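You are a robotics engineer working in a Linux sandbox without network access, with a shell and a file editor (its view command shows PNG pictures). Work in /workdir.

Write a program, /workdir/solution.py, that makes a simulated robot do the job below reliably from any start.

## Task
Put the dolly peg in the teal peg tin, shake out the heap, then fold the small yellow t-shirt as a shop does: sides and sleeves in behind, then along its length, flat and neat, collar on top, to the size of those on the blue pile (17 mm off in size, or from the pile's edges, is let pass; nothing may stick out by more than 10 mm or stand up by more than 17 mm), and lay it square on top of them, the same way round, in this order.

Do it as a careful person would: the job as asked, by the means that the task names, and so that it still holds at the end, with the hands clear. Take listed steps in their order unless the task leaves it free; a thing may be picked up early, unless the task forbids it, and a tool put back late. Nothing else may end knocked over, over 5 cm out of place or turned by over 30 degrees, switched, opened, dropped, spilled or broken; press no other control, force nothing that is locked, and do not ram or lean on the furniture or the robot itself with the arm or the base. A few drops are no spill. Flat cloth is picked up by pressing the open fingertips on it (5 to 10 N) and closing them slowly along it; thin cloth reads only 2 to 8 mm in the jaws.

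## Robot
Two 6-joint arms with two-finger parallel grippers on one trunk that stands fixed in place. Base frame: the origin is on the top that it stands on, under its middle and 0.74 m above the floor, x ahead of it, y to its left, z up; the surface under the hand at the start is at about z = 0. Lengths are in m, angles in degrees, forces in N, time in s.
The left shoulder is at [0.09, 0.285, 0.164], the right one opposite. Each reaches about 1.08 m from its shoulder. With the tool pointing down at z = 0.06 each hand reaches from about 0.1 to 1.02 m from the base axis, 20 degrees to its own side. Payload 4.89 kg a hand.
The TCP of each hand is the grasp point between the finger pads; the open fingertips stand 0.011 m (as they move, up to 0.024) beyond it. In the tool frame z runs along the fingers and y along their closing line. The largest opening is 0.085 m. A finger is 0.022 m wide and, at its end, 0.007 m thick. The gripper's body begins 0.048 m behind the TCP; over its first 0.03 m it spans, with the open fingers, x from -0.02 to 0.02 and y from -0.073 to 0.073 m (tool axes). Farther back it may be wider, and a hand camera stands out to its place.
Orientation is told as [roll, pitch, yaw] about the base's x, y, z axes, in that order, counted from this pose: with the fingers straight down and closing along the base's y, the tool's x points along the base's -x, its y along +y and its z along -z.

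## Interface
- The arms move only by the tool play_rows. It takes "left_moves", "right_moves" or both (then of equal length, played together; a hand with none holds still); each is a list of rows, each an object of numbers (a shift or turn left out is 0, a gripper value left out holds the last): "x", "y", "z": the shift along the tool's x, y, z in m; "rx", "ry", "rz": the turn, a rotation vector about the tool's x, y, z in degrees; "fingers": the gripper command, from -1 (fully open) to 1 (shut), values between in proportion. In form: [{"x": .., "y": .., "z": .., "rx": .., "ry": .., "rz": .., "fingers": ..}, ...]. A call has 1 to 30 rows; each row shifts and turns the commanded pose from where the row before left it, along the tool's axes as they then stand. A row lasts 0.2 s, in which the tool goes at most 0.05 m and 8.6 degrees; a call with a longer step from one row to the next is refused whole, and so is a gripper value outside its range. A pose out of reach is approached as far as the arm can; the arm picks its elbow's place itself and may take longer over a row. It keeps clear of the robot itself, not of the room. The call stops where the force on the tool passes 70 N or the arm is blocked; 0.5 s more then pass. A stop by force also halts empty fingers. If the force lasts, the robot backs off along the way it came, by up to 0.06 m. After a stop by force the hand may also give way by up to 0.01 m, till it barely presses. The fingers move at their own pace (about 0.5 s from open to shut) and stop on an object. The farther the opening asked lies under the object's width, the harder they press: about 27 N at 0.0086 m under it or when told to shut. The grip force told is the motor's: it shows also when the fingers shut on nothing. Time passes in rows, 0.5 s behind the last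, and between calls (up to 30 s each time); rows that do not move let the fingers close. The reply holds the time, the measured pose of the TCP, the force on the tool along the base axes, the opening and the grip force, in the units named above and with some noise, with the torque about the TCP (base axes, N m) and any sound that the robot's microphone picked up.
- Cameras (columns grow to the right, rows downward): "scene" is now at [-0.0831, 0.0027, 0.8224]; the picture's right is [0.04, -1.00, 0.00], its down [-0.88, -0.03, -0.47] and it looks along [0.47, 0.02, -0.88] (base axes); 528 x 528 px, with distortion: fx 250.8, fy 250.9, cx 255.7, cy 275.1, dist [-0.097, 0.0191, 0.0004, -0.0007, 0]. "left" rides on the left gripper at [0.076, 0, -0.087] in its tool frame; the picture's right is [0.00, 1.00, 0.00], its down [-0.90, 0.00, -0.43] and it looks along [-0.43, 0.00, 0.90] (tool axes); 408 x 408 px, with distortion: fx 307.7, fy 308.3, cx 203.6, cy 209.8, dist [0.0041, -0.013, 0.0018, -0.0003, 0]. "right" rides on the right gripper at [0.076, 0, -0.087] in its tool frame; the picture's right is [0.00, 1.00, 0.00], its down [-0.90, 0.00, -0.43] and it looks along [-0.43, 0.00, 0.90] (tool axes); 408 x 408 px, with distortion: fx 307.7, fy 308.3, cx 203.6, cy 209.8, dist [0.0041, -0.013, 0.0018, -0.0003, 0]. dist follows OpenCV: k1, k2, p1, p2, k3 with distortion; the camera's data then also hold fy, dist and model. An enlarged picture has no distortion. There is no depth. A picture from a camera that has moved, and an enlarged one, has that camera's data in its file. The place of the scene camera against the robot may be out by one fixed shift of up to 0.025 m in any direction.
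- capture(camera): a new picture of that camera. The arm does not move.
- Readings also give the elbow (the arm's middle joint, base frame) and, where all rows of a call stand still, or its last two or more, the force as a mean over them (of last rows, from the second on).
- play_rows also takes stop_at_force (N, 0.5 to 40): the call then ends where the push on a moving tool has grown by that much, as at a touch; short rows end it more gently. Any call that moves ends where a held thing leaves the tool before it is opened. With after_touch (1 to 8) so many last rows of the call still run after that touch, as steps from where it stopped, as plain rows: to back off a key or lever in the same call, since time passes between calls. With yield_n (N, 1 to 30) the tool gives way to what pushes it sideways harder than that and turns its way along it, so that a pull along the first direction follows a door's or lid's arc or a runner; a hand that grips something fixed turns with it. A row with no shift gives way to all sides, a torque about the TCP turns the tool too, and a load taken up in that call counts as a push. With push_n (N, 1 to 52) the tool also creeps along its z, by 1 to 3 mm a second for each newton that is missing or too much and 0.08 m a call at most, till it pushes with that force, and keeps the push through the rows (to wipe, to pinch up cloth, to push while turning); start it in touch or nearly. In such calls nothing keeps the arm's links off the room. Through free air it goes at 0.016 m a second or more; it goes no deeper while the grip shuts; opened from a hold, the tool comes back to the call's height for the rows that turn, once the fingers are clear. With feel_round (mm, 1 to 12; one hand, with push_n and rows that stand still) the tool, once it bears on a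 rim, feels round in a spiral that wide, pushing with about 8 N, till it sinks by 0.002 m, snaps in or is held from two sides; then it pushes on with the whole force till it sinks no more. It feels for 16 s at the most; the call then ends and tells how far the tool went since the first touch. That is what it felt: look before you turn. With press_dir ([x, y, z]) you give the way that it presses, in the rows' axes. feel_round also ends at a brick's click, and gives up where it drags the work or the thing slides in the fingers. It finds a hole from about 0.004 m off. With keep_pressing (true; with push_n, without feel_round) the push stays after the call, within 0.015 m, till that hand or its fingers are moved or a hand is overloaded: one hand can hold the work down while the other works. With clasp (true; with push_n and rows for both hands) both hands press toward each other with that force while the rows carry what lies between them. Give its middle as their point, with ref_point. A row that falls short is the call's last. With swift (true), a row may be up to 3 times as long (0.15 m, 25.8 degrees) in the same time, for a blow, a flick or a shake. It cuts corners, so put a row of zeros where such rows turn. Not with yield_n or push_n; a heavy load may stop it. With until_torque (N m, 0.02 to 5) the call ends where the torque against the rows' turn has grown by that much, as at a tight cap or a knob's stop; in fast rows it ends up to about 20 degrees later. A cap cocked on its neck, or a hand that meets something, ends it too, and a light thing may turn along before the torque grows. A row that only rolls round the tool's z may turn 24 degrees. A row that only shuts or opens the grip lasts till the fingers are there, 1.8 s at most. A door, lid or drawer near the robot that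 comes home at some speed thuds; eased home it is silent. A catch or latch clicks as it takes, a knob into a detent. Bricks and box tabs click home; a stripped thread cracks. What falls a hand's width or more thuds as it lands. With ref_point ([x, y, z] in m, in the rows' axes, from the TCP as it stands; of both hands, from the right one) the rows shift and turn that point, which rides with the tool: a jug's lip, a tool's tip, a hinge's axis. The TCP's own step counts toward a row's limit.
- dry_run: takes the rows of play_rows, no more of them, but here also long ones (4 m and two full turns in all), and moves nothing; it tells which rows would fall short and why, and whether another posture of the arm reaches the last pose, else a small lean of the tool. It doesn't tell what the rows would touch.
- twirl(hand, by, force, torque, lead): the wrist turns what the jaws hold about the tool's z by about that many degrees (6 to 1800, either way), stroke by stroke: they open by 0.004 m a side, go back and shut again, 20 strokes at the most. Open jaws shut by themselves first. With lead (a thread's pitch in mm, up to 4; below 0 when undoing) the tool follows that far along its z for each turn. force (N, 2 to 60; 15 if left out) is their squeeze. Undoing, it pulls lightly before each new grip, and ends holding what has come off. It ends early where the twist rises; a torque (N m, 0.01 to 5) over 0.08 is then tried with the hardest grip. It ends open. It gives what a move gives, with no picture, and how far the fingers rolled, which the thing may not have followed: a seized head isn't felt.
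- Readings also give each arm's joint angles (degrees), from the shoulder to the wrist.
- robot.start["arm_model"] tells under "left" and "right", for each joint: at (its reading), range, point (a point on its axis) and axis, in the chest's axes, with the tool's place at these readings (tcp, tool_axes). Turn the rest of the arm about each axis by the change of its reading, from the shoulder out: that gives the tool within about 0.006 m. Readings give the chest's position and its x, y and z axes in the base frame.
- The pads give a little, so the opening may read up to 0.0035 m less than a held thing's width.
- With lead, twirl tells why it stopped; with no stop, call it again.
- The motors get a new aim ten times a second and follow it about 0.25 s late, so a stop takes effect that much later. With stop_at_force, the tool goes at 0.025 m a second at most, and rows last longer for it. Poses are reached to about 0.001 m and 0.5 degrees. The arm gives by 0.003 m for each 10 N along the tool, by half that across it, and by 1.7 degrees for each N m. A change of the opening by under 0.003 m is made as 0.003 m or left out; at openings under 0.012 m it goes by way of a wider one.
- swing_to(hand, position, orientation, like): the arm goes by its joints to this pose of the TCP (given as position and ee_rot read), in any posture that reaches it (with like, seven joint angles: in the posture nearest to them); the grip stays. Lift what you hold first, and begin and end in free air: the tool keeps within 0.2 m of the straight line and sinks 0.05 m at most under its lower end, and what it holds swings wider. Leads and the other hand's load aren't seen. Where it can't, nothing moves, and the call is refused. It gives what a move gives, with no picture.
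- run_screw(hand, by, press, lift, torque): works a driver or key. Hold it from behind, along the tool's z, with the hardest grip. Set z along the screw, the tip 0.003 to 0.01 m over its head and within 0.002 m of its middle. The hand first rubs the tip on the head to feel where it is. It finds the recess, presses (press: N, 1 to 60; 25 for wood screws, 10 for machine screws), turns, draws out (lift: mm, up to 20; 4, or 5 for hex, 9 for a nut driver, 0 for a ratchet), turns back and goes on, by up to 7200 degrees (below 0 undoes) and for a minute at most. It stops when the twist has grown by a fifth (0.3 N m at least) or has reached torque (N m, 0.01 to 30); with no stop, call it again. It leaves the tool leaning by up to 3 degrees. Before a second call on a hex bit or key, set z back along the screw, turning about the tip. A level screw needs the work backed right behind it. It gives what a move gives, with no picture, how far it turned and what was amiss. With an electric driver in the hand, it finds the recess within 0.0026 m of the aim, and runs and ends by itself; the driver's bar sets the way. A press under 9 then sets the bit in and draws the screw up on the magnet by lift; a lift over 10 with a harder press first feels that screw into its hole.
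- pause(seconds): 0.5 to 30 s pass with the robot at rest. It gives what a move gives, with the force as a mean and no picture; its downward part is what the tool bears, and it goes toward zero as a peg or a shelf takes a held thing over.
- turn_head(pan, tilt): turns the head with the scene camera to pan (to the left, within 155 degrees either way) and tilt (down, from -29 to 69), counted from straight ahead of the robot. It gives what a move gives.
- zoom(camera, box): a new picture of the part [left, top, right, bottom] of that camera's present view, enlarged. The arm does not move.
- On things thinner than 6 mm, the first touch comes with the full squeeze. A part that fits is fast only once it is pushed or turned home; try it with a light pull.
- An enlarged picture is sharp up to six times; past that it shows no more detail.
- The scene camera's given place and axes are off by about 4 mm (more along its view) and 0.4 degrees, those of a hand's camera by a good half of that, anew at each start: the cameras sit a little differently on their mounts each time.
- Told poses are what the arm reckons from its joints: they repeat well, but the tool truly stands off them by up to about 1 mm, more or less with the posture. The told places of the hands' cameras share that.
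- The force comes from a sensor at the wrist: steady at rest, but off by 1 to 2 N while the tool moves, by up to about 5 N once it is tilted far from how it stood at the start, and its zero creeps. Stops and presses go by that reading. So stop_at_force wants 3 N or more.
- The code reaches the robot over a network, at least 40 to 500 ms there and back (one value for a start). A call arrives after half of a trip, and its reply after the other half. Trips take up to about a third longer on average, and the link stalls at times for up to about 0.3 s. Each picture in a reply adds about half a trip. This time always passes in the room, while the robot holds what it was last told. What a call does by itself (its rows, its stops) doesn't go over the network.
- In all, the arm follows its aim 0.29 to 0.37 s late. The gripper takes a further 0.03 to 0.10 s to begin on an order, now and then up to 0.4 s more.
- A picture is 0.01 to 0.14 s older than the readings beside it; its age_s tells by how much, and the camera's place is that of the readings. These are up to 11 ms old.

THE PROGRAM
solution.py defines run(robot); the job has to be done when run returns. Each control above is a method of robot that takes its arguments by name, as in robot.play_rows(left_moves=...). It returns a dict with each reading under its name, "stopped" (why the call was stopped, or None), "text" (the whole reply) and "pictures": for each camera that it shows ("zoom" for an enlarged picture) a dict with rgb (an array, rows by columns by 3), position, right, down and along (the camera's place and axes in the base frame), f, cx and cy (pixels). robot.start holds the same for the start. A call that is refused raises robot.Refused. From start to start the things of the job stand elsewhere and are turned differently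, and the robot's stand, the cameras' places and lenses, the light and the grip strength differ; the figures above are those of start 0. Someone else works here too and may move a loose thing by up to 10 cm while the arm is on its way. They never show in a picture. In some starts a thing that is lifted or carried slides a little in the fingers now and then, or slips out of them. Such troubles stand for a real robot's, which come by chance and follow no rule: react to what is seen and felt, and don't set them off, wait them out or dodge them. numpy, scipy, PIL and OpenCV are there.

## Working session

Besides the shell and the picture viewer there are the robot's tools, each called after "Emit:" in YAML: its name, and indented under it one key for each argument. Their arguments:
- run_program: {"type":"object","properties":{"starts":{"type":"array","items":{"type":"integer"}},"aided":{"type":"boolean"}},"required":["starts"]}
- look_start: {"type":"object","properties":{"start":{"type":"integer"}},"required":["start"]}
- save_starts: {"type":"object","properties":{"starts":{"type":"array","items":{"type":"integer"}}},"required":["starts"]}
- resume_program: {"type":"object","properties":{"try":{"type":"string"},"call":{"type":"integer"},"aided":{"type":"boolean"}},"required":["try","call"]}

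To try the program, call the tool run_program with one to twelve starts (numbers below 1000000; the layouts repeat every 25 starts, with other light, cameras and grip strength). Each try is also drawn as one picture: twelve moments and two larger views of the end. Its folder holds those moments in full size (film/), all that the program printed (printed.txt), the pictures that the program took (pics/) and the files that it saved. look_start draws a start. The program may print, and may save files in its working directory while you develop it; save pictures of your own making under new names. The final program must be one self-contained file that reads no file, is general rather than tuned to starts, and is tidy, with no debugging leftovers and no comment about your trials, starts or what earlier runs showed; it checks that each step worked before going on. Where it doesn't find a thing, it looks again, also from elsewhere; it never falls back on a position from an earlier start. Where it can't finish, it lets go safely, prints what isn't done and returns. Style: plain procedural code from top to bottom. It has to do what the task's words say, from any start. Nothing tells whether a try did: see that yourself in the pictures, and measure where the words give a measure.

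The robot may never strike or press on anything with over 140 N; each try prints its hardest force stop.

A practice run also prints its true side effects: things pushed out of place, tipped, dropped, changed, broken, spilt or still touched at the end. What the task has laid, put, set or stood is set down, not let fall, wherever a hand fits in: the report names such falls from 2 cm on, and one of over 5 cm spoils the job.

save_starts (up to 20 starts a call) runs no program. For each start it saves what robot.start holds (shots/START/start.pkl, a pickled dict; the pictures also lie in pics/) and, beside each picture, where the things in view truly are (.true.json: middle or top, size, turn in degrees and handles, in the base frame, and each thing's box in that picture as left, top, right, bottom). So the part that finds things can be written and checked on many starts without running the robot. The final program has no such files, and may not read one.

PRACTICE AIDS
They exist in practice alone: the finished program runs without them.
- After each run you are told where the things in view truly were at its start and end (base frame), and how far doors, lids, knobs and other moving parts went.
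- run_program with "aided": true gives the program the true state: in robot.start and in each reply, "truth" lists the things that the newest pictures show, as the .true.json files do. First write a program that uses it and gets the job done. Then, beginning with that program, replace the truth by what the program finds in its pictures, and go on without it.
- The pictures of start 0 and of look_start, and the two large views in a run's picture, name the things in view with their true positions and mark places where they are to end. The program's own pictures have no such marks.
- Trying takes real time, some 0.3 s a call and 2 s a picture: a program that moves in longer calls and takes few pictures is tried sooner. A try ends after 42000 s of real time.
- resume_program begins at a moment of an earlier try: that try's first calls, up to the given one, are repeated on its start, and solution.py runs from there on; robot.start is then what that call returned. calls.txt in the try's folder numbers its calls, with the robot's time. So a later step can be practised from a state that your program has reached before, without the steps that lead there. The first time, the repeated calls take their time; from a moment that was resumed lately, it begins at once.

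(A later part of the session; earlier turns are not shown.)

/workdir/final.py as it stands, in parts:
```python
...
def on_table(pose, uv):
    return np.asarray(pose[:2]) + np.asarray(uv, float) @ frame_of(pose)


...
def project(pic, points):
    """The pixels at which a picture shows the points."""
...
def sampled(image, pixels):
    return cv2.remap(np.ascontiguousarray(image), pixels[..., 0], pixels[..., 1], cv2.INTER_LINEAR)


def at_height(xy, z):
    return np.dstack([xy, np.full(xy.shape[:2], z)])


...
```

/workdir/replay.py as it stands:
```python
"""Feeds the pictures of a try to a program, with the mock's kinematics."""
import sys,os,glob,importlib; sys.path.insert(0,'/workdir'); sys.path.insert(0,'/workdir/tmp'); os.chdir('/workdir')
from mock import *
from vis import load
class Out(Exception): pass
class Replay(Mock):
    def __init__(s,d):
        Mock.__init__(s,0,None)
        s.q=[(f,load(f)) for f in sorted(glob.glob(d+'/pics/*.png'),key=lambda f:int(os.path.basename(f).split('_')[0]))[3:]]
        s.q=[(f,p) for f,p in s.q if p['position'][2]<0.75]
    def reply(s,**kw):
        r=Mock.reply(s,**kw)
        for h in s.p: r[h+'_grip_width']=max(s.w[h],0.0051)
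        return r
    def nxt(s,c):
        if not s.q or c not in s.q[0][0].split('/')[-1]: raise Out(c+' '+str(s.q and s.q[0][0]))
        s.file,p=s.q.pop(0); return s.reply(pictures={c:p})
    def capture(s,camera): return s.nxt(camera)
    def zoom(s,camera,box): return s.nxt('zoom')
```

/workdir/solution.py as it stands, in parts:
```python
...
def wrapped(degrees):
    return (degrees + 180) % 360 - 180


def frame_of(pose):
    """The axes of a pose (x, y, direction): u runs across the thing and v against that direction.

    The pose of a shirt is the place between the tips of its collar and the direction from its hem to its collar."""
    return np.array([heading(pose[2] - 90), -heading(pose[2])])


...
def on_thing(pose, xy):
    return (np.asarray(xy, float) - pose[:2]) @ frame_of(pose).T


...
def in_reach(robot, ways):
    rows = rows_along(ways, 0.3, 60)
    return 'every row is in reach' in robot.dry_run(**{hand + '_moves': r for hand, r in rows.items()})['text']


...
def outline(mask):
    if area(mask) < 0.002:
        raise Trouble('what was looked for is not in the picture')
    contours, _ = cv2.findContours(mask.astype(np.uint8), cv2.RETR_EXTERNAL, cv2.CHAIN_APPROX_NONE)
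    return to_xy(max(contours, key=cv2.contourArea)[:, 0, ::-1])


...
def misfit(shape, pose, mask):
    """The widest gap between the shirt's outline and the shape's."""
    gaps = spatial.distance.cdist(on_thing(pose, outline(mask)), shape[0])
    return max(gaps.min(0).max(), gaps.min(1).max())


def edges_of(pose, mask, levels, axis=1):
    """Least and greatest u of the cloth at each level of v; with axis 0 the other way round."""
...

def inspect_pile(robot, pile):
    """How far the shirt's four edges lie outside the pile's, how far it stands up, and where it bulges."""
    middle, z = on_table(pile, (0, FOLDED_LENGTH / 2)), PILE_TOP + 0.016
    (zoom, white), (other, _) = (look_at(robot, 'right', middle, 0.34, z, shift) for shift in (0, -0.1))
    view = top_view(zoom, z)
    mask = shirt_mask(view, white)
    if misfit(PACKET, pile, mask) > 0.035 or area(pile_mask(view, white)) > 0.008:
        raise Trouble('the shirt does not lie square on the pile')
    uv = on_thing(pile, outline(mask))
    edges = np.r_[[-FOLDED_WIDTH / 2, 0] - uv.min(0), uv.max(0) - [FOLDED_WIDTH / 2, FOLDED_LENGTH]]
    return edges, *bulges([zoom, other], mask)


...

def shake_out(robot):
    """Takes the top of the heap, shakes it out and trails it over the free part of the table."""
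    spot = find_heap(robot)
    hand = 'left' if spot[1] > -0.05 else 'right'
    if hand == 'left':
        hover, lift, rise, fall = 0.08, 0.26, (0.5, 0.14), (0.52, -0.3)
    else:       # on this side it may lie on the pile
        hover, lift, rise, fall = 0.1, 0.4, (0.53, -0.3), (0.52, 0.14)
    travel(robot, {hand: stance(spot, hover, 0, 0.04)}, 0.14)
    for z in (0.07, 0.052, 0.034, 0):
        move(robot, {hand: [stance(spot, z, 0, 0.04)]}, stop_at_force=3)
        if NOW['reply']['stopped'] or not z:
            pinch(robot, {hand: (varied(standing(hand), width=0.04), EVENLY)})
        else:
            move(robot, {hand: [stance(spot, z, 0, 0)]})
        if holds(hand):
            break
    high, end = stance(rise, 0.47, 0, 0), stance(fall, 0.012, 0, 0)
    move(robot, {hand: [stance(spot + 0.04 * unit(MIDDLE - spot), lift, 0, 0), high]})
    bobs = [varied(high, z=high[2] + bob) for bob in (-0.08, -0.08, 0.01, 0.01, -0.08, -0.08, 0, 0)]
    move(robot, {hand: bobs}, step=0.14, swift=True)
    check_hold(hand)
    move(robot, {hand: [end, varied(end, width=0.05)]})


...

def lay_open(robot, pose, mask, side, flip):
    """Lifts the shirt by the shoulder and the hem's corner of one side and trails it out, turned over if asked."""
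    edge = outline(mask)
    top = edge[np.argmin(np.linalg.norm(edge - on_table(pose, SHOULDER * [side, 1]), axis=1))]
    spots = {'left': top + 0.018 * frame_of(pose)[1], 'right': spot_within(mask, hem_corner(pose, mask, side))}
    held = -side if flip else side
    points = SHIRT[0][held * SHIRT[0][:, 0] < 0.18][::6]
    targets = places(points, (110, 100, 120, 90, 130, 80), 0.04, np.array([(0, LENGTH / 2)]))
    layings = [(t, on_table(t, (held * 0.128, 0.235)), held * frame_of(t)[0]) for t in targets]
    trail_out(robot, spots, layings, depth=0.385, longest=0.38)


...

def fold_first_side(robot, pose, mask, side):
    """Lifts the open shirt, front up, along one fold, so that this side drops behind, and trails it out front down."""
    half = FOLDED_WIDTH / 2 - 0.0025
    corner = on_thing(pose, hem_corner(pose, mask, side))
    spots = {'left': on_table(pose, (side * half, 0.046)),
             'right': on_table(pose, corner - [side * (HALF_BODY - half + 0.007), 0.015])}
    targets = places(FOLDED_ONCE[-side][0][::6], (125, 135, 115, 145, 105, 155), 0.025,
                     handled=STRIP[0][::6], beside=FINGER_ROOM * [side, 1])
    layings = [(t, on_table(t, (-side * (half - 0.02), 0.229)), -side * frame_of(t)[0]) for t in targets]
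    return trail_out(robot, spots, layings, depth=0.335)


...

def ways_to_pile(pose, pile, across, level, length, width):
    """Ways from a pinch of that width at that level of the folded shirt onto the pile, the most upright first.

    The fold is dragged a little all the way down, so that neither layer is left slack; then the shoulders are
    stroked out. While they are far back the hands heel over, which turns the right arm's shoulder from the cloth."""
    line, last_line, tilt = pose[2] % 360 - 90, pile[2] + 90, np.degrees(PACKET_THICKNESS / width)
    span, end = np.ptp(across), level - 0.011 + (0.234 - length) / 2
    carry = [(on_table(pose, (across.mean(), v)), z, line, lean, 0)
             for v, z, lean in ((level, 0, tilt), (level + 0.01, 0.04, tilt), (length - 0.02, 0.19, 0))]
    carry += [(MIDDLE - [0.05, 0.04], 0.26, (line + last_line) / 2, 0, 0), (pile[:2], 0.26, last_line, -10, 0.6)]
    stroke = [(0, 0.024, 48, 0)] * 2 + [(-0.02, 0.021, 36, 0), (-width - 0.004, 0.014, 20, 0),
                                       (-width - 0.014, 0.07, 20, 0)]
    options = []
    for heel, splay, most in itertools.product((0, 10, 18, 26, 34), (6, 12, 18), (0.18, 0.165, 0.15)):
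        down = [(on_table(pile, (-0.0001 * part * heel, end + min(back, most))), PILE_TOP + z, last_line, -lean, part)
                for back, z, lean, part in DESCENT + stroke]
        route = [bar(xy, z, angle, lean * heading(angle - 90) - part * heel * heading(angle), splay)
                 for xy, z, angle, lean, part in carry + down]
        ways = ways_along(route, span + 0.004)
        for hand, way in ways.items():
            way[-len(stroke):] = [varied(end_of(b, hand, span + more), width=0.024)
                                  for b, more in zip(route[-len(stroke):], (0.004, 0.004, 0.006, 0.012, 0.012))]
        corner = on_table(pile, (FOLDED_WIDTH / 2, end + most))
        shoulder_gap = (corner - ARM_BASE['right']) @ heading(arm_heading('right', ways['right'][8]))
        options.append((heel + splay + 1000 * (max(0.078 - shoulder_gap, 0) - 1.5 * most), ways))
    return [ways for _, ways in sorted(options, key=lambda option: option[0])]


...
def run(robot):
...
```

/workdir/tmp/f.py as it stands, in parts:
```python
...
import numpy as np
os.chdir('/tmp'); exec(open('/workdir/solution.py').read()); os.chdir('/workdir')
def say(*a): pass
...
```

View /workdir/tmp/a.png

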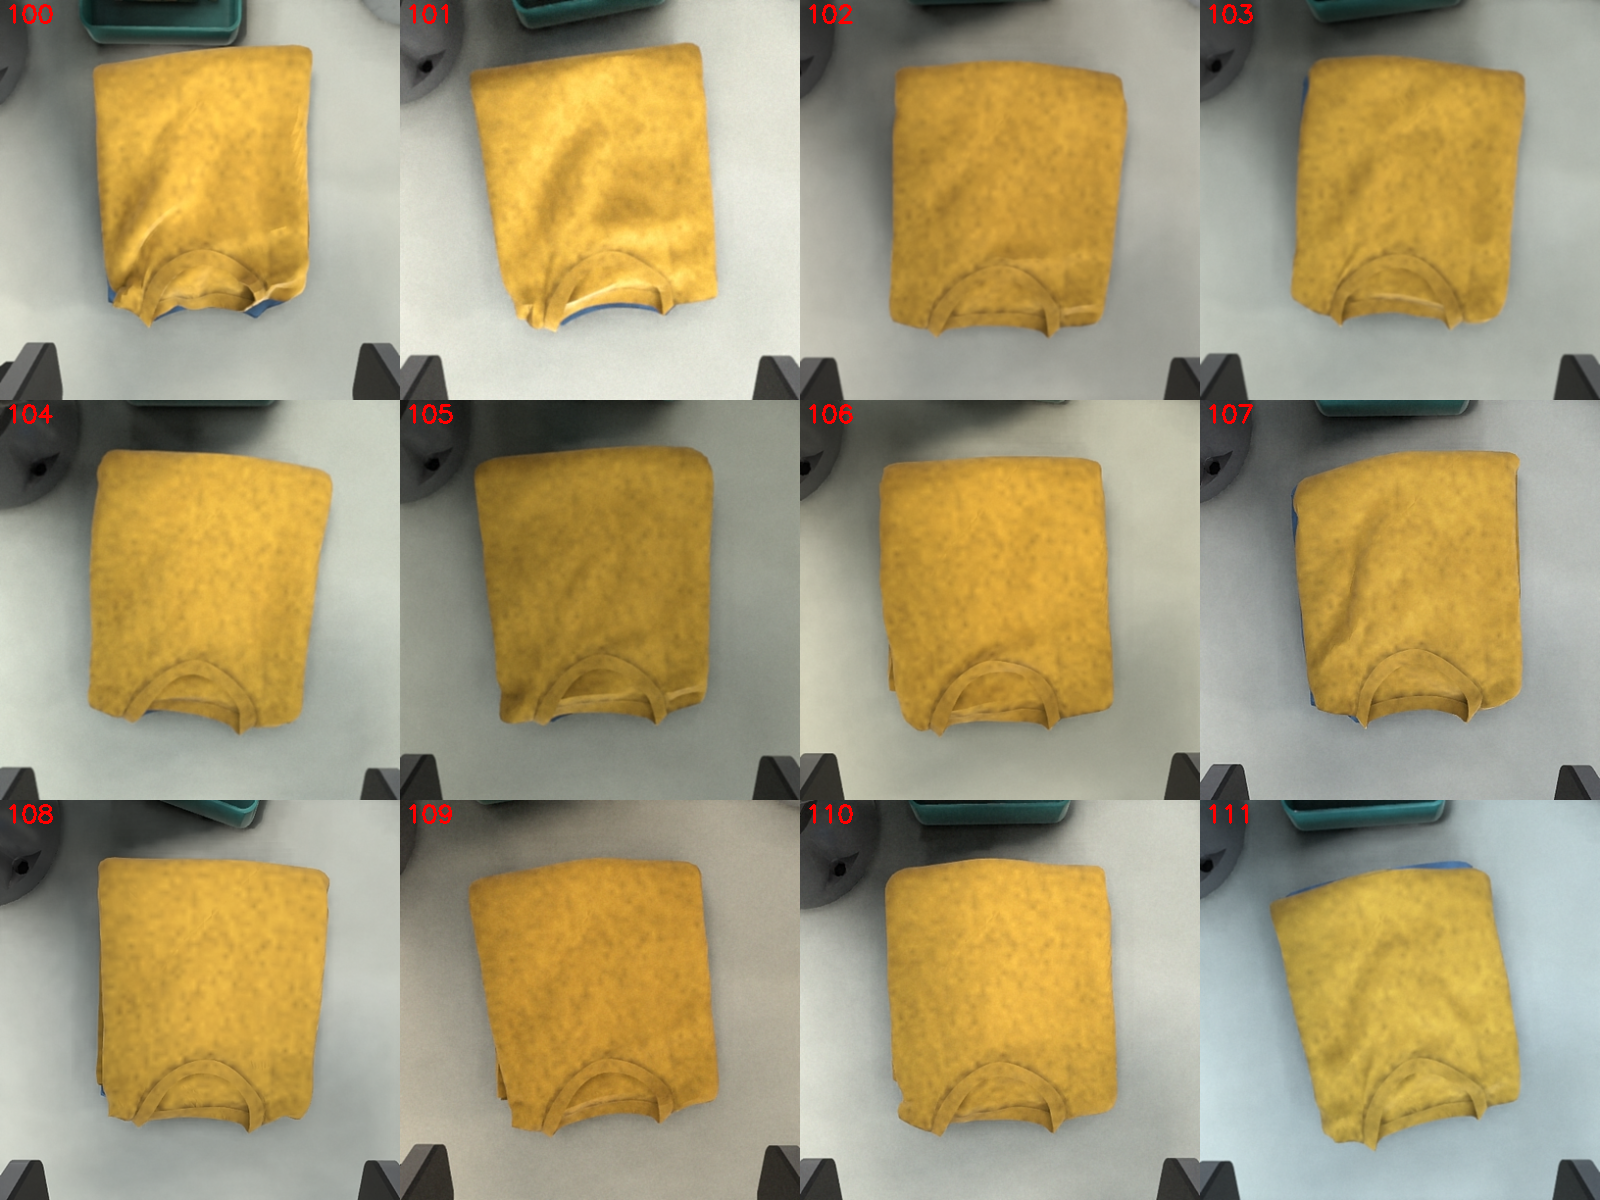

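View /workdir/runs/047_start100/film.png

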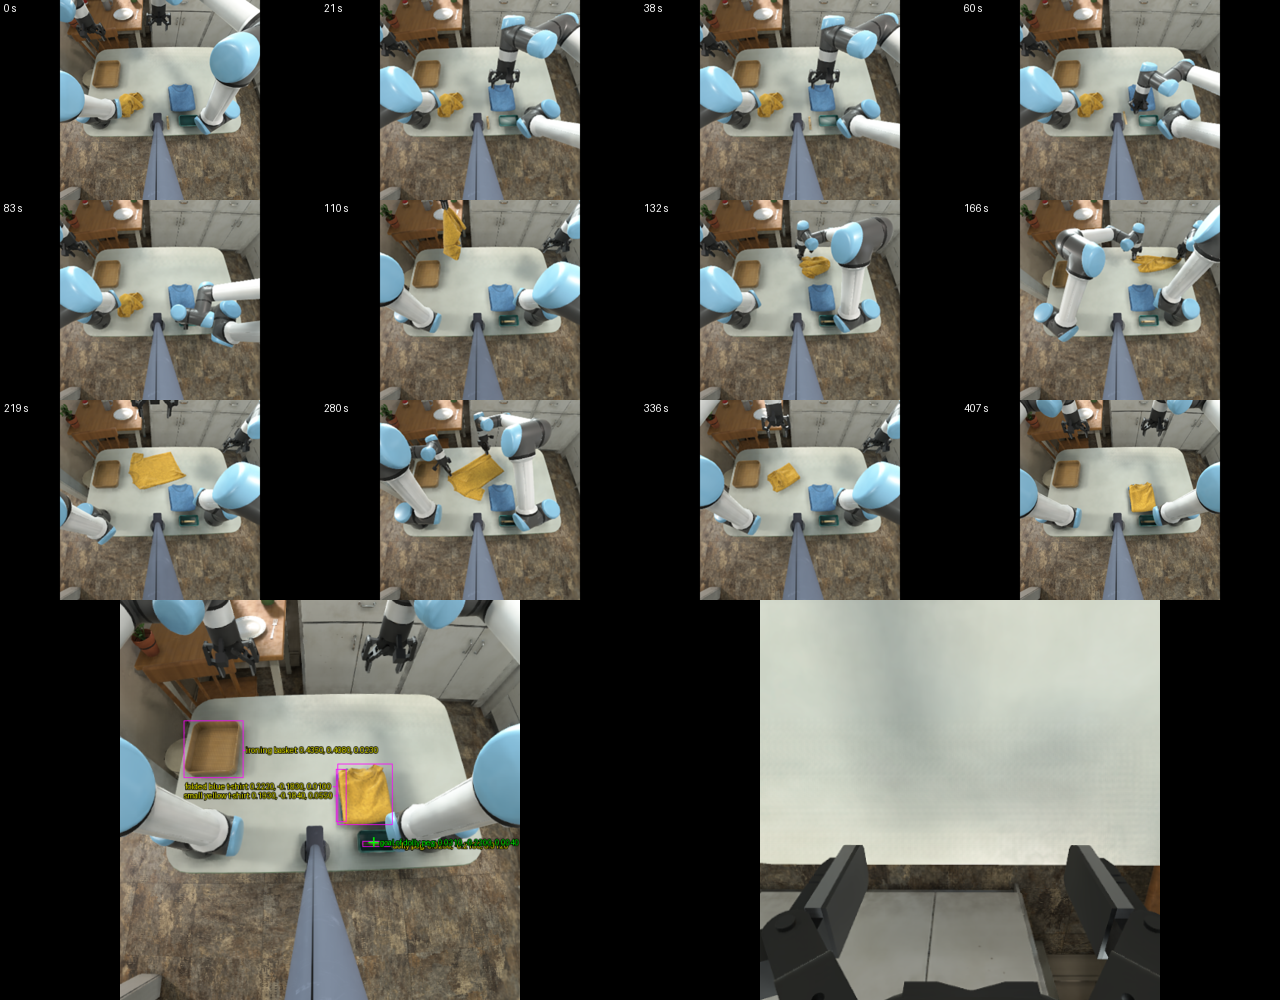

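```bash
cd /workdir && cat > tmp/seq.py <<'EOF'
"""montage of a try's pictures: seq.py dir pattern size [first last]"""
import sys,glob,cv2,os,re,numpy as np
d,pat,size=sys.argv[1],sys.argv[2],int(sys.argv[3]); lo,hi=(map(int,sys.argv[4:6]) if len(sys.argv)>4 else (0,9999))
n_=lambda f:int(os.path.basename(f).split('_')[0])
ims=[]
for f in sorted(glob.glob(d+'/pics/*.png'),key=n_):
    if re.search(pat,os.path.basename(f)) and lo<=n_(f)<=hi:
        im=cv2.resize(cv2.imread(f),(size,size),interpolation=cv2.INTER_AREA); cv2.putText(im,os.path.basename(f)[:-4],(5,16),0,0.5,(0,0,255),2); ims.append(im)
n=1600//size
while len(ims)%n: ims.append(ims[0]*0)
cv2.imwrite(sys.argv[6] if len(sys.argv)>6 else 'tmp/a.png',np.vstack([np.hstack(ims[i:i+n]) for i in range(0,len(ims),n)]))
EOF
python3 tmp/seq.py runs/047_start105 'zoom' 266 0 9999 tmp/a.png; python3 tmp/seq.py runs/047_start107 'zoom|left' 200 0 9999 tmp/b.png; head -80 runs/047_start100/calls.txt | grep -v dry_run | tr '\n' ';'
```

```text
1 3.0 s play_rows;2 3.4 s capture;64 27.4 s play_rows;65 29.9 s play_rows;66 32.5 s play_rows;67 33.9 s play_rows;68 36.3 s play_rows;69 36.6 s capture;
```

View /workdir/tmp/a.png

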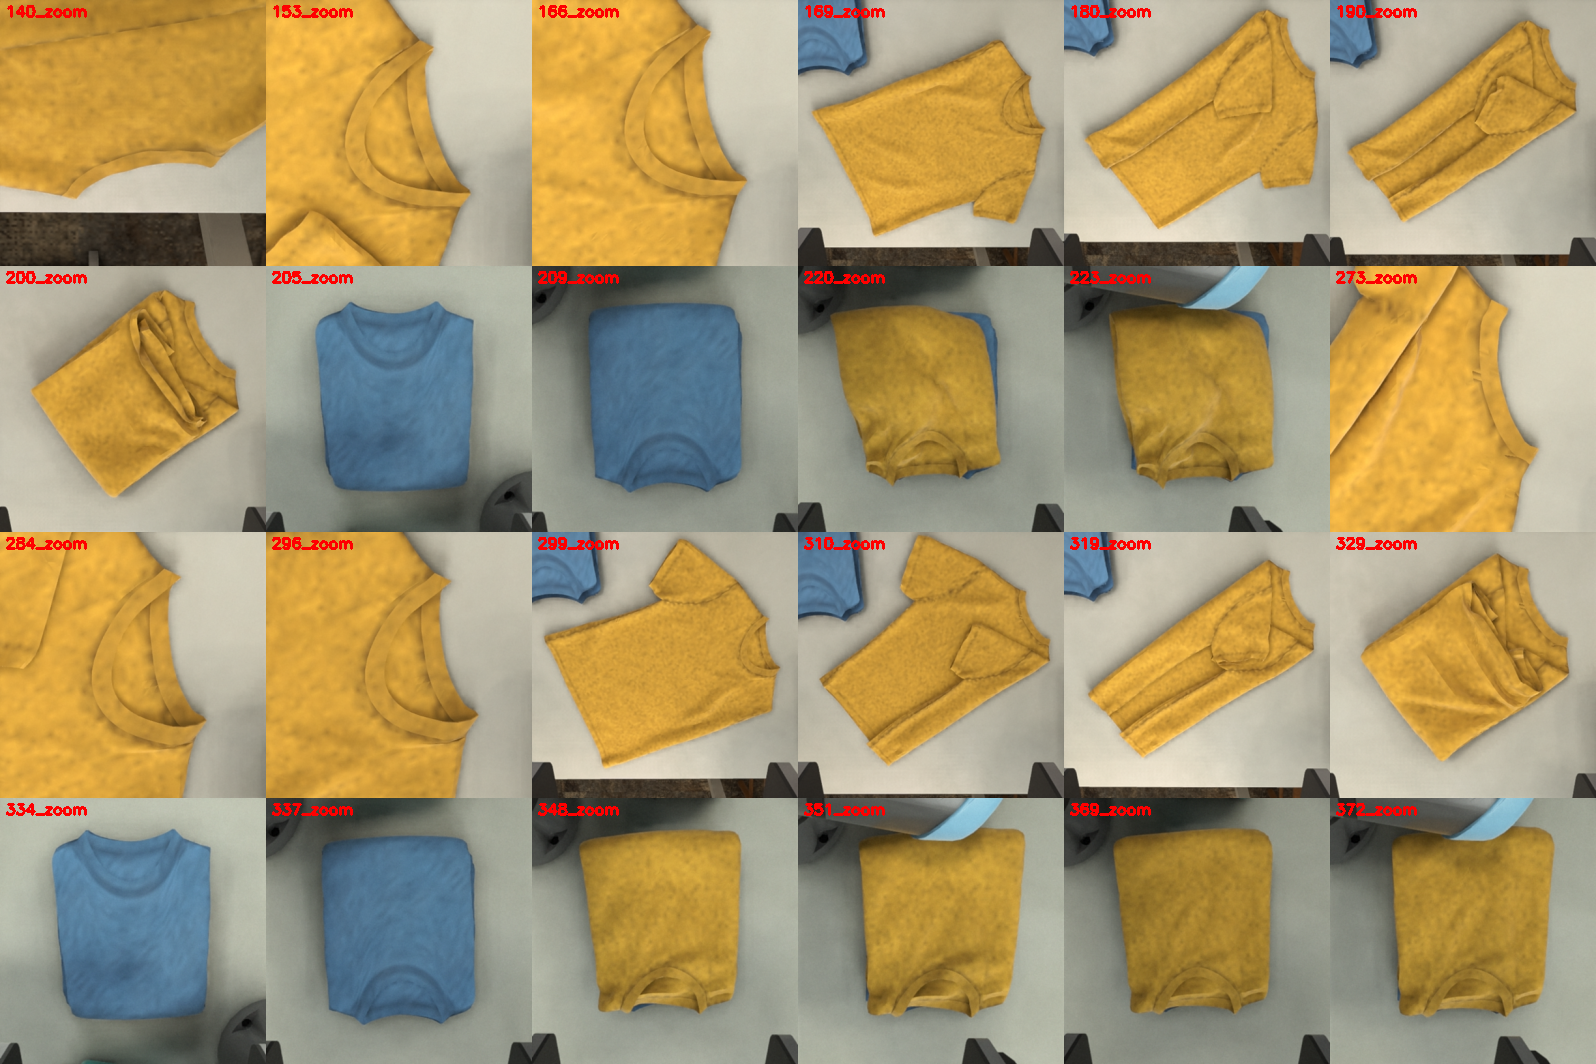

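View /workdir/tmp/b.png

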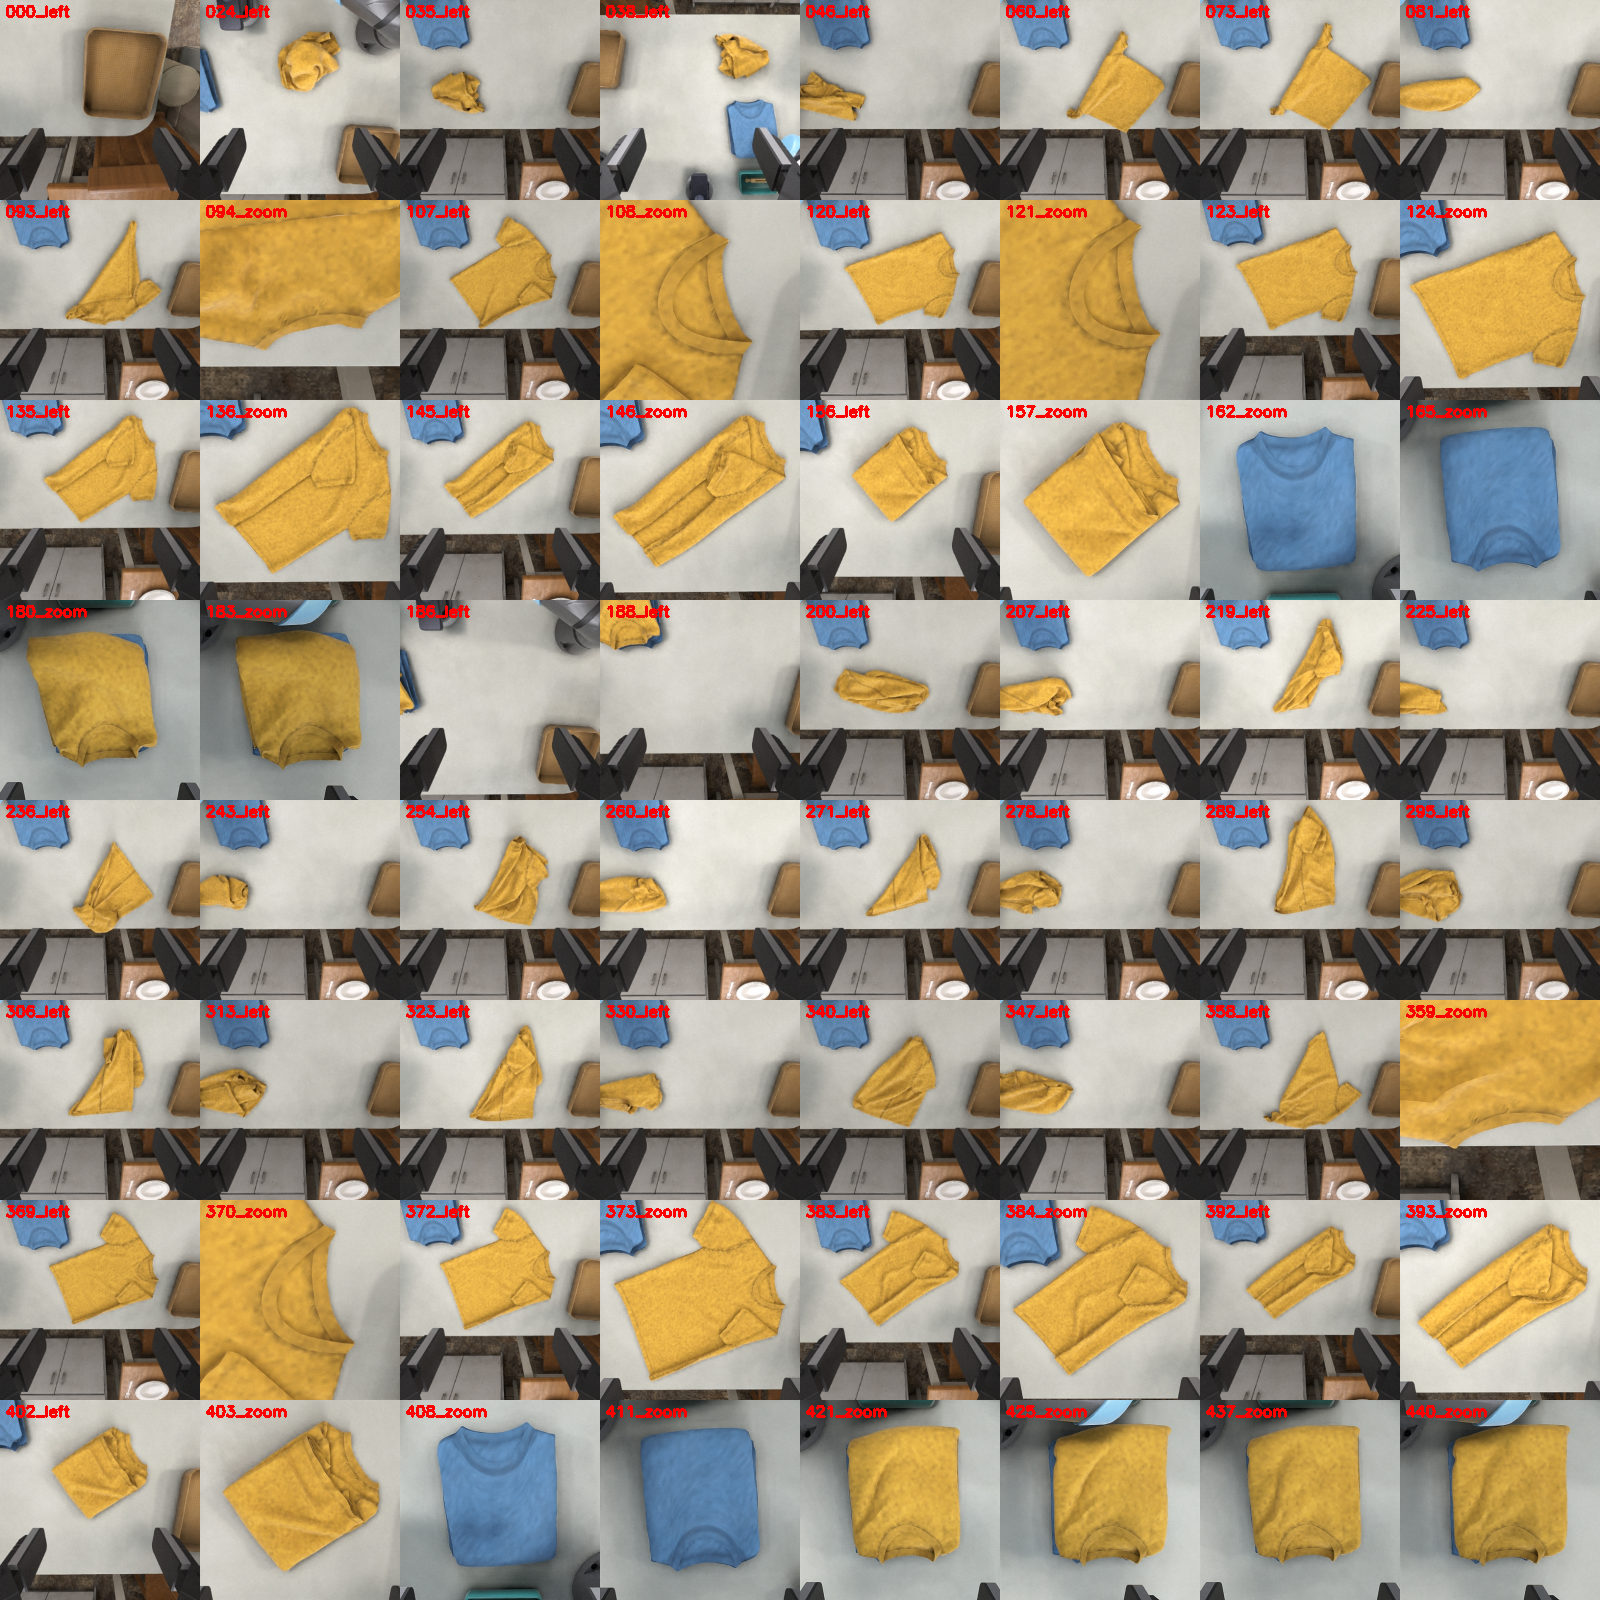

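```bash
cd /workdir && cat > tmp/lays.py <<'EOF'
import sys; sys.path.insert(0,'/workdir')
from replay import *
import re
d=sys.argv[1]
import importlib.util
sp=importlib.util.spec_from_file_location('S',d+'/solution.py'); S=importlib.util.module_from_spec(sp); sp.loader.exec_module(S)
calls=[l.split() for l in open(d+'/calls.txt')]
names=[c[3] for c in calls]
pic_calls=[i for i,n in enumerate(names) if n in ('capture','zoom')]
M=Replay(d); total=len(M.q); assert total==len(pic_calls),(total,len(pic_calls))
first=[i for i,(f,p) in enumerate(M.q) if 'left' in f][0]; M.q=M.q[first:]
S.put_peg_away=lambda r:None
state={'last':None,'k':0}
def dry(**kw):
    i=pic_calls[total-len(M.q)-1]
    if state['last']!=i: state.update(last=i,k=0)
    idx=[j for j in range(i+1,pic_calls[total-len(M.q)] if M.q else len(names)) if names[j]=='dry_run']
    j=idx[min(state['k'],len(idx)-1)]; state['k']+=1
    return dict(text='every row is in reach' if names[j+1]!='dry_run' else 'no')
M.dry_run=dry
def now(): return float(calls[pic_calls[total-len(M.q)-1]][1])
out=[]
def hook(name,f):
    g=getattr(S,name)
    def h(*a,**k):
        r=g(*a,**k); f(r,a,k); return r
    setattr(S,name,h)
for n in ('shake_out','spread','lay_open','fold_first_side','pat'): hook(n,lambda r,a,k,n=n: out.append('%s@%d%s'%(n[:5],now(),'(%+d)'%a[3] if n=='fold_first_side' else '')))
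def ex(r,a,k):
    if a[1] is S.PACKET or a[1] is S.STRIP: out.append('mf%d'%(1000*S.misfit(a[1],*r)))
hook('examine',ex)
L={}
hook('ways_to_pile',lambda r,a,k:L.update(a=a))
g=S.put_down
def pd(robot,ways,step):
    if len(ways['left'])==14:
        pose,pile,across,level,length,width=L['a']; F=S.frame_of(pile)
        l,r=ways['left'][3],ways['right'][3]
        ul,ur=l[4:6]@F[0],r[4:6]@F[0]
        back=S.on_thing(pile,r[:2])[1]-S.on_thing(pile,ways['right'][8][:2])[1]
        out.append('\n   LAY pile %s len %d w %d heel~%.0f splay~%.0f most %d turns %d/%d dry %d'%(np.round(pile,3),length*1000,width*1000,(ul+ur)/2,(ul-ur)/2,back*1000,S.wrapped(l[3]-pile[2]-90),S.wrapped(r[3]-pile[2]-90),state['k']))
    g(robot,ways,step)
S.put_down=pd
gm=S.misfit
def mf(shape,pose,mask):
    if sys._getframe(1).f_code.co_name=='inspect_pile':
        e=S.edges_of(pose,mask,[0.05,0.12,0.19])*1000; uv=S.on_thing(pose,S.outline(mask))*1000
        out.append('\n      mid %s wid %s v %d..%d mf %d'%(e.mean(1).round(),np.ptp(e,axis=1).round(),uv[:,1].min(),uv[:,1].max(),gm(shape,pose,mask)*1000))
    return gm(shape,pose,mask)
S.misfit=mf
hook('bulges',lambda r,a,k:out.append('up %d'%(r[0]*1000)))
S.TIME_FOR_TRIES=9999; S.print=lambda *a:None
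try: S.run(M)
except Out as e: out.append('OUT %s'%e)
print(d[-3:],' '.join(out))
EOF
for d in runs/047_*; do (python3 tmp/lays.py $d 2>&1 | grep -v '^!!' > tmp/l_${d: -3}.txt) & done; wait; cat tmp/l_1*.txt | cut -c1-260; grep -h "TRUTH" runs/039_start2[6-9]/log.txt | grep -o "'lies_open': [0-9.]*" | cut -d' ' -f2 | tr '\n' ' '
```

```text
100 shake@93 sprea@152 lay_o@187 lay_o@220 fold_@257(-1) mf16 mf12 
   LAY pile [ 0.323 -0.182  2.079] len 234 w 73 heel~19 splay~6 most 180 turns -172/3 dry 1 
      mid [-5. -4. -4.] wid [170. 171. 170.] v 9..233 mf 26 up 15 pat@387 
      mid [-3. -3. -3.] wid [170. 173. 171.] v 9..233 mf 26 up 6
101 shake@29 sprea@80 sprea@126 sprea@178 lay_o@207 lay_o@233 fold_@267(+1) mf17 mf8 
   LAY pile [ 0.336 -0.211  6.006] len 232 w 64 heel~19 splay~6 most 180 turns -172/3 dry 1 
      mid [0. 0. 2.] wid [179. 184. 184.] v 10..229 mf 26 up 8 pat@389 
      mid [-2. -0.  1.] wid [181. 185. 185.] v 10..230 mf 25 up 6
102 shake@29 sprea@79 sprea@124 sprea@170 sprea@215 lay_o@248 lay_o@281 fold_@314(+1) mf11 mf11 
   LAY pile [ 0.331 -0.199 -2.85 ] len 234 w 72 heel~19 splay~6 most 180 turns -172/3 dry 1 
      mid [-2. -3. -3.] wid [185. 188. 188.] v -2..222 mf 19 up 12 pat@440 
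      mid [-3. -4. -5.] wid [186. 187. 187.] v -2..224 mf 17 up 5
103 shake@32 sprea@84 lay_o@115 fold_@153(-1) mf17 mf8 
   LAY pile [ 0.338 -0.215 -1.99 ] len 233 w 65 heel~28 splay~6 most 180 turns -169/6 dry 1 
      mid [-2. -4. -9.] wid [183. 177. 176.] v 7..226 mf 23 up 14 pat@277 
      mid [-1. -3. -8.] wid [185. 180. 174.] v 7..226 mf 23 up 7
104 shake@31 sprea@82 lay_o@111 lay_o@141 fold_@175(-1) mf13 mf9 
   LAY pile [ 0.335 -0.246 -5.288] len 234 w 69 heel~36 splay~6 most 180 turns -166/8 dry 1 
      mid [-4. -2. -4.] wid [181. 184. 183.] v 4..231 mf 12 up 13 pat@294 
      mid [-2. -1. -3.] wid [183. 186. 187.] v 4..231 mf 12 up 8
105 shake@28 sprea@77 sprea@127 sprea@173 sprea@224 sprea@273 lay_o@304 lay_o@341 fold_@373(+1) mf8 mf10 
   LAY pile [ 0.339 -0.227  0.966] len 234 w 67 heel~28 splay~6 most 180 turns -169/6 dry 1 
      mid [-0. 14. 25.] wid [174. 185. 180.] v 6..225 mf 44 shake@497 sprea@532 sprea@582 lay_o@610 lay_o@636 fold_@663(-1) mf11 mf9 
   LAY pile [ 0.338 -0.227  1.042] len 233 w 68 heel~28 splay~6 most 179 turns -169/6 dry 1 
      mid [1. 1. 4.] wid [179. 185. 191.] v 9..233 mf 18 up 13 pat@772 
      mid [-0.  2.  3.] wid [180. 183. 189.] v 9..234 mf 13 up 5
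106 shake@29 sprea@75 sprea@102 sprea@149 lay_o@176 lay_o@236 fold_@269(+1) mf12 mf11 
   LAY pile [ 0.334 -0.204  1.305] len 231 w 62 heel~19 splay~6 most 180 turns -172/3 dry 1 
      mid [-4.  4. 10.] wid [179. 177. 176.] v 4..235 mf 31 up 18 pat@389 
      mid [-3.  5. 12.] wid [185. 183. 179.] v 1..237 mf 31 up 11 shake@421 sprea@467 lay_o@494 lay_o@520 fold_@548(+1) mf16 mf10 
   LAY pile [ 0.334 -0.204  1.205] len 231 w 62 heel~19 splay~6 most 179 turns -172/3 dry 1 
      mid [2. 5. 9.] wid [189. 185. 182.] v 2..226 mf 16 up 11 pat@665 
      mid [2. 5. 6.] wid [192. 186. 179.] v 1..226 mf 16 up 6
107 shake@32 sprea@85 sprea@114 sprea@172 lay_o@205 lay_o@246 fold_@276(+1) mf8 mf11 
   LAY pile [ 0.335 -0.201  3.759] len 233 w 68 heel~19 splay~6 most 180 turns -172/3 dry 1 
      mid [-2.  8. 20.] wid [180. 182. 188.] v 3..223 mf 41 shake@425 sprea@476 sprea@530 sprea@585 sprea@635 sprea@684 sprea@738 sprea@792 sprea@851 sprea@899 lay_o@933 fold_@971(-1) mf13 mf8 
   LAY pile [ 0.336 -0.201  3.682] len 232 w 62 heel~19 splay~6 most 180 turns -172/3 dry 1 
      mid [-7. -7. -8.] wid [182. 179. 176.] v 8..230 mf 25 up 9 pat@1097 
      mid [-8. -8. -9.] wid [182. 182. 177.] v 8..230 mf 25 up 8
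108 shake@35 sprea@88 sprea@141 sprea@194 lay_o@223 lay_o@250 fold_@281(+1) mf9 mf9 
   LAY pile [ 0.337 -0.221 -2.217] len 233 w 71 heel~28 splay~6 most 180 turns -169/6 dry 1 
      mid [-5. -7. -7.] wid [185. 185. 186.] v 4..225 mf 15 up 14 pat@407 
      mid [-6. -7. -7.] wid [186. 185. 185.] v 4..226 mf 16 up 8
109 shake@34 sprea@85 sprea@138 lay_o@165 lay_o@196 fold_@225(+1) mf9 mf9 
   LAY pile [ 0.335 -0.173  3.107] len 233 w 68 heel~11 splay~6 most 180 turns -174/1 dry 1 
      mid [-1.  3.  8.] wid [187. 185. 185.] v 1..226 mf 17 up 15 pat@342 
      mid [-3.  2.  8.] wid [190. 185. 186.] v 0..225 mf 19 up 6
110 shake@30 sprea@80 lay_o@108 lay_o@136 fold_@165(+1) mf11 mf13 
   LAY pile [ 0.335 -0.231  1.383] len 234 w 68 heel~36 splay~6 most 180 turns -166/8 dry 1 
      mid [-2. -1. -0.] wid [190. 185. 183.] v 0..224 mf 18 up 16 pat@279 
      mid [-2. -1. -0.] wid [191. 185. 180.] v 0..226 mf 16 up 7
111 shake@32 sprea@84 sprea@112 sprea@171 sprea@224 lay_o@253 lay_o@280 fold_@310(+1) mf13 mf9 
   LAY pile [ 0.337 -0.188  9.818] len 235 w 69 heel~11 splay~6 most 179 turns -174/1 dry 1 
      mid [-1.  0.  4.] wid [175. 179. 177.] v -7..217 mf 27 up 18 pat@426 
      mid [-3. -0.  3.] wid [178. 179. 176.] v -8..218 mf 28 up 11
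0.19 0.19 0.19 0.19 0.19 0.3 0.3 0.38 0.54 0.86 0.86 0.71 0.53 0.29 0.29 0.29 0.29 0.08 0.26 0.26 0.26 0.26 0.19 0.19 0.19 0.19 0.19 0.2 0.2 0.47 0.64 0.83 0.87 0.87 0.75 0.54 0.3 0.3 0.3 0.3 0.08 0.28 0.28 0.19 0.19 0.19 0.19 0.19 0.22 0.22 0.39 0.44 0.34 0.63 0.75 0.88 0.88 0.74 0.54 0.3 0.3 0.3 0.3 0.08 0.27 0.27 0.28 0.28 0.19 0.19 0.19 0.19 0.19 0.27 0.27 0.31 0.58 0.4 0.69 0.88 0.88 0.88 0.75 0.54 0.3 0.3 0.3 0.3 0.08 0.28 0.28 0.28 0.28 
```

```bash
cd /workdir && python3 tmp/seq.py runs/047_start100 'right' 320 0 135 tmp/a.png; head -135 runs/047_start100/calls.txt | grep -v dry_run | tr '\n' ';'
```

```text
1 3.0 s play_rows;2 3.4 s capture;64 27.4 s play_rows;65 29.9 s play_rows;66 32.5 s play_rows;67 33.9 s play_rows;68 36.3 s play_rows;69 36.6 s capture;105 51.5 s play_rows;106 51.9 s capture;107 53.5 s play_rows;108 56.5 s play_rows;109 58.1 s play_rows;110 60.1 s play_rows;111 62.3 s play_rows;112 62.7 s capture;116 66.6 s play_rows;117 66.9 s capture;118 68.7 s play_rows;119 71.7 s play_rows;120 73.1 s play_rows;121 77.7 s play_rows;122 78.0 s capture;123 79.5 s play_rows;124 83.2 s play_rows;125 85.8 s play_rows;126 89.6 s play_rows;127 89.9 s capture;128 93.5 s play_rows;129 93.9 s capture;130 96.9 s play_rows;131 98.3 s play_rows;132 104.3 s play_rows;133 107.9 s play_rows;134 110.5 s play_rows;135 114.9 s play_rows;
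```

View /workdir/tmp/a.png

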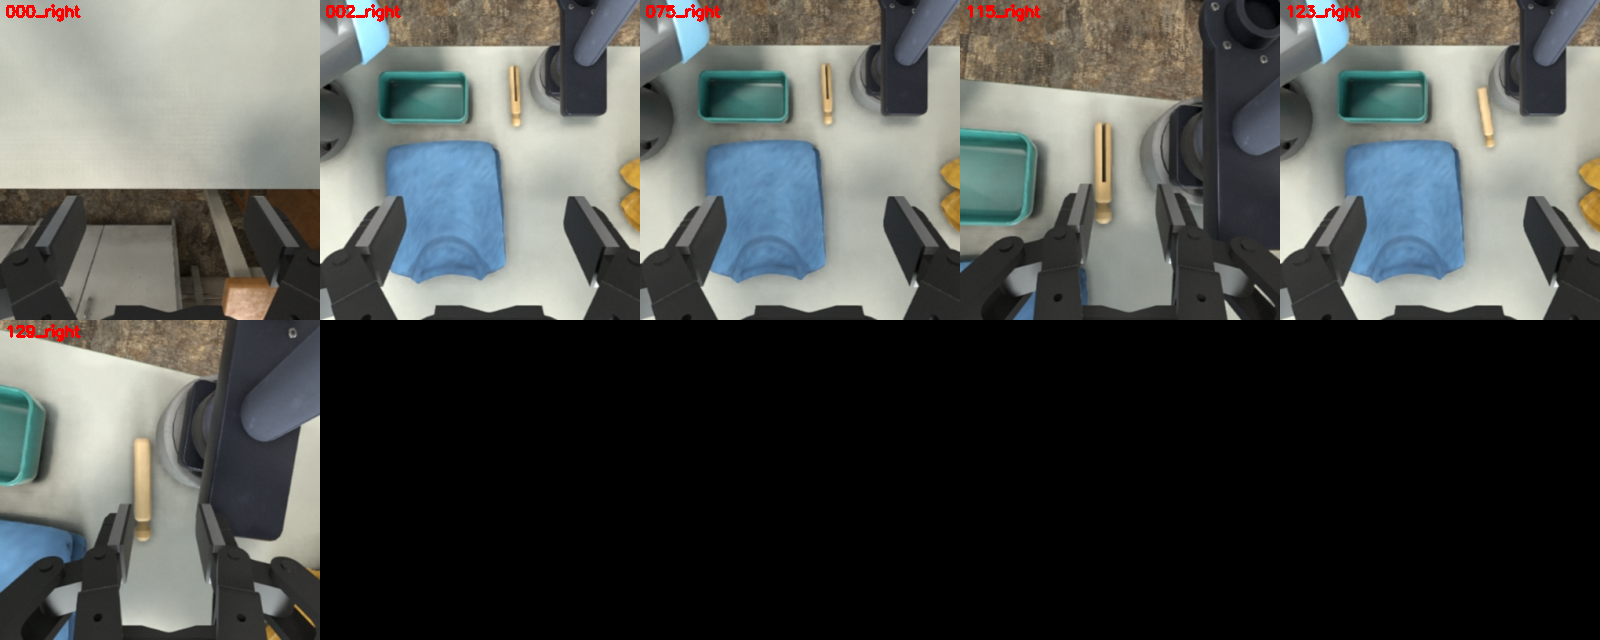

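```bash
cd /workdir && python3 - <<'EOF'
s=open('tmp/lays.py').read()
s=s.replace("S.TIME_FOR_TRIES=9999","""
Z={}; IM=[]
def la(r,a,k): Z['z']=r[0]; Z.setdefault(a[1],[]).append(r)
hook('look_at',la)
def rect(pic,pose,z,flip=False):
    uv=np.stack(np.mgrid[-125:125,-25:265],-1)/1000
    im=S.sampled(pic['rgb'],S.project(pic,S.at_height(S.on_table(pose,uv),z))).transpose(1,0,2)[...,::-1].copy()
    return im
def wp(r,a,k):
    pose,pile,across,level,length,width=a
    im=rect(Z['left'][-1][0],pose,0.014)
    for u in across:
        for v in (level,level-width): cv2.line(im,(int(u*1000+125-11),int(v*1000+25)),(int(u*1000+125+11),int(v*1000+25)),(0,0,255),1)
    cv2.putText(im,d[-3:],(2,285),0,0.5,(255,0,0),1); IM.append(im); Z['new']=pile
    import pickle; pickle.dump((Z['left'][-1],Z['left'][-2],a),open('tmp/pk_%s_%d.pkl'%(d[-3:],len(IM)//2),'wb'))
hook('ways_to_pile',wp)
gm2=S.misfit
def mf2(shape,pose,mask):
    if sys._getframe(1).f_code.co_name=='inspect_pile' and Z.get('new') is not None:
        IM.append(rect(Z['right'][-2][0],Z.pop('new'),0.058)[:,::-1])
    return gm(shape,pose,mask)
S.misfit=mf2
S.TIME_FOR_TRIES=9999""")
s=s.replace("print(d[-3:],' '.join(out))","for i in range(0,len(IM),2): cv2.imwrite('tmp/pk_%s_%d.png'%(d[-3:],i//2),np.vstack(IM[i:i+2]))")
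open('tmp/lays2.py','w').write(s)
EOF
for d in runs/047_*; do (python3 tmp/lays2.py $d 2>&1 | grep -v '^!!' ) & done; wait; python3 - <<'EOF'
import cv2,glob,numpy as np
ims=[cv2.imread(f) for f in sorted(glob.glob('/workdir/tmp/pk_1*.png'))]
while len(ims)%8: ims.append(ims[0]*0)
cv2.imwrite('/workdir/tmp/a.png',np.vstack([np.hstack(ims[i:i+8]) for i in range(0,len(ims),8)]))
EOF
```

```text
(no output)
```

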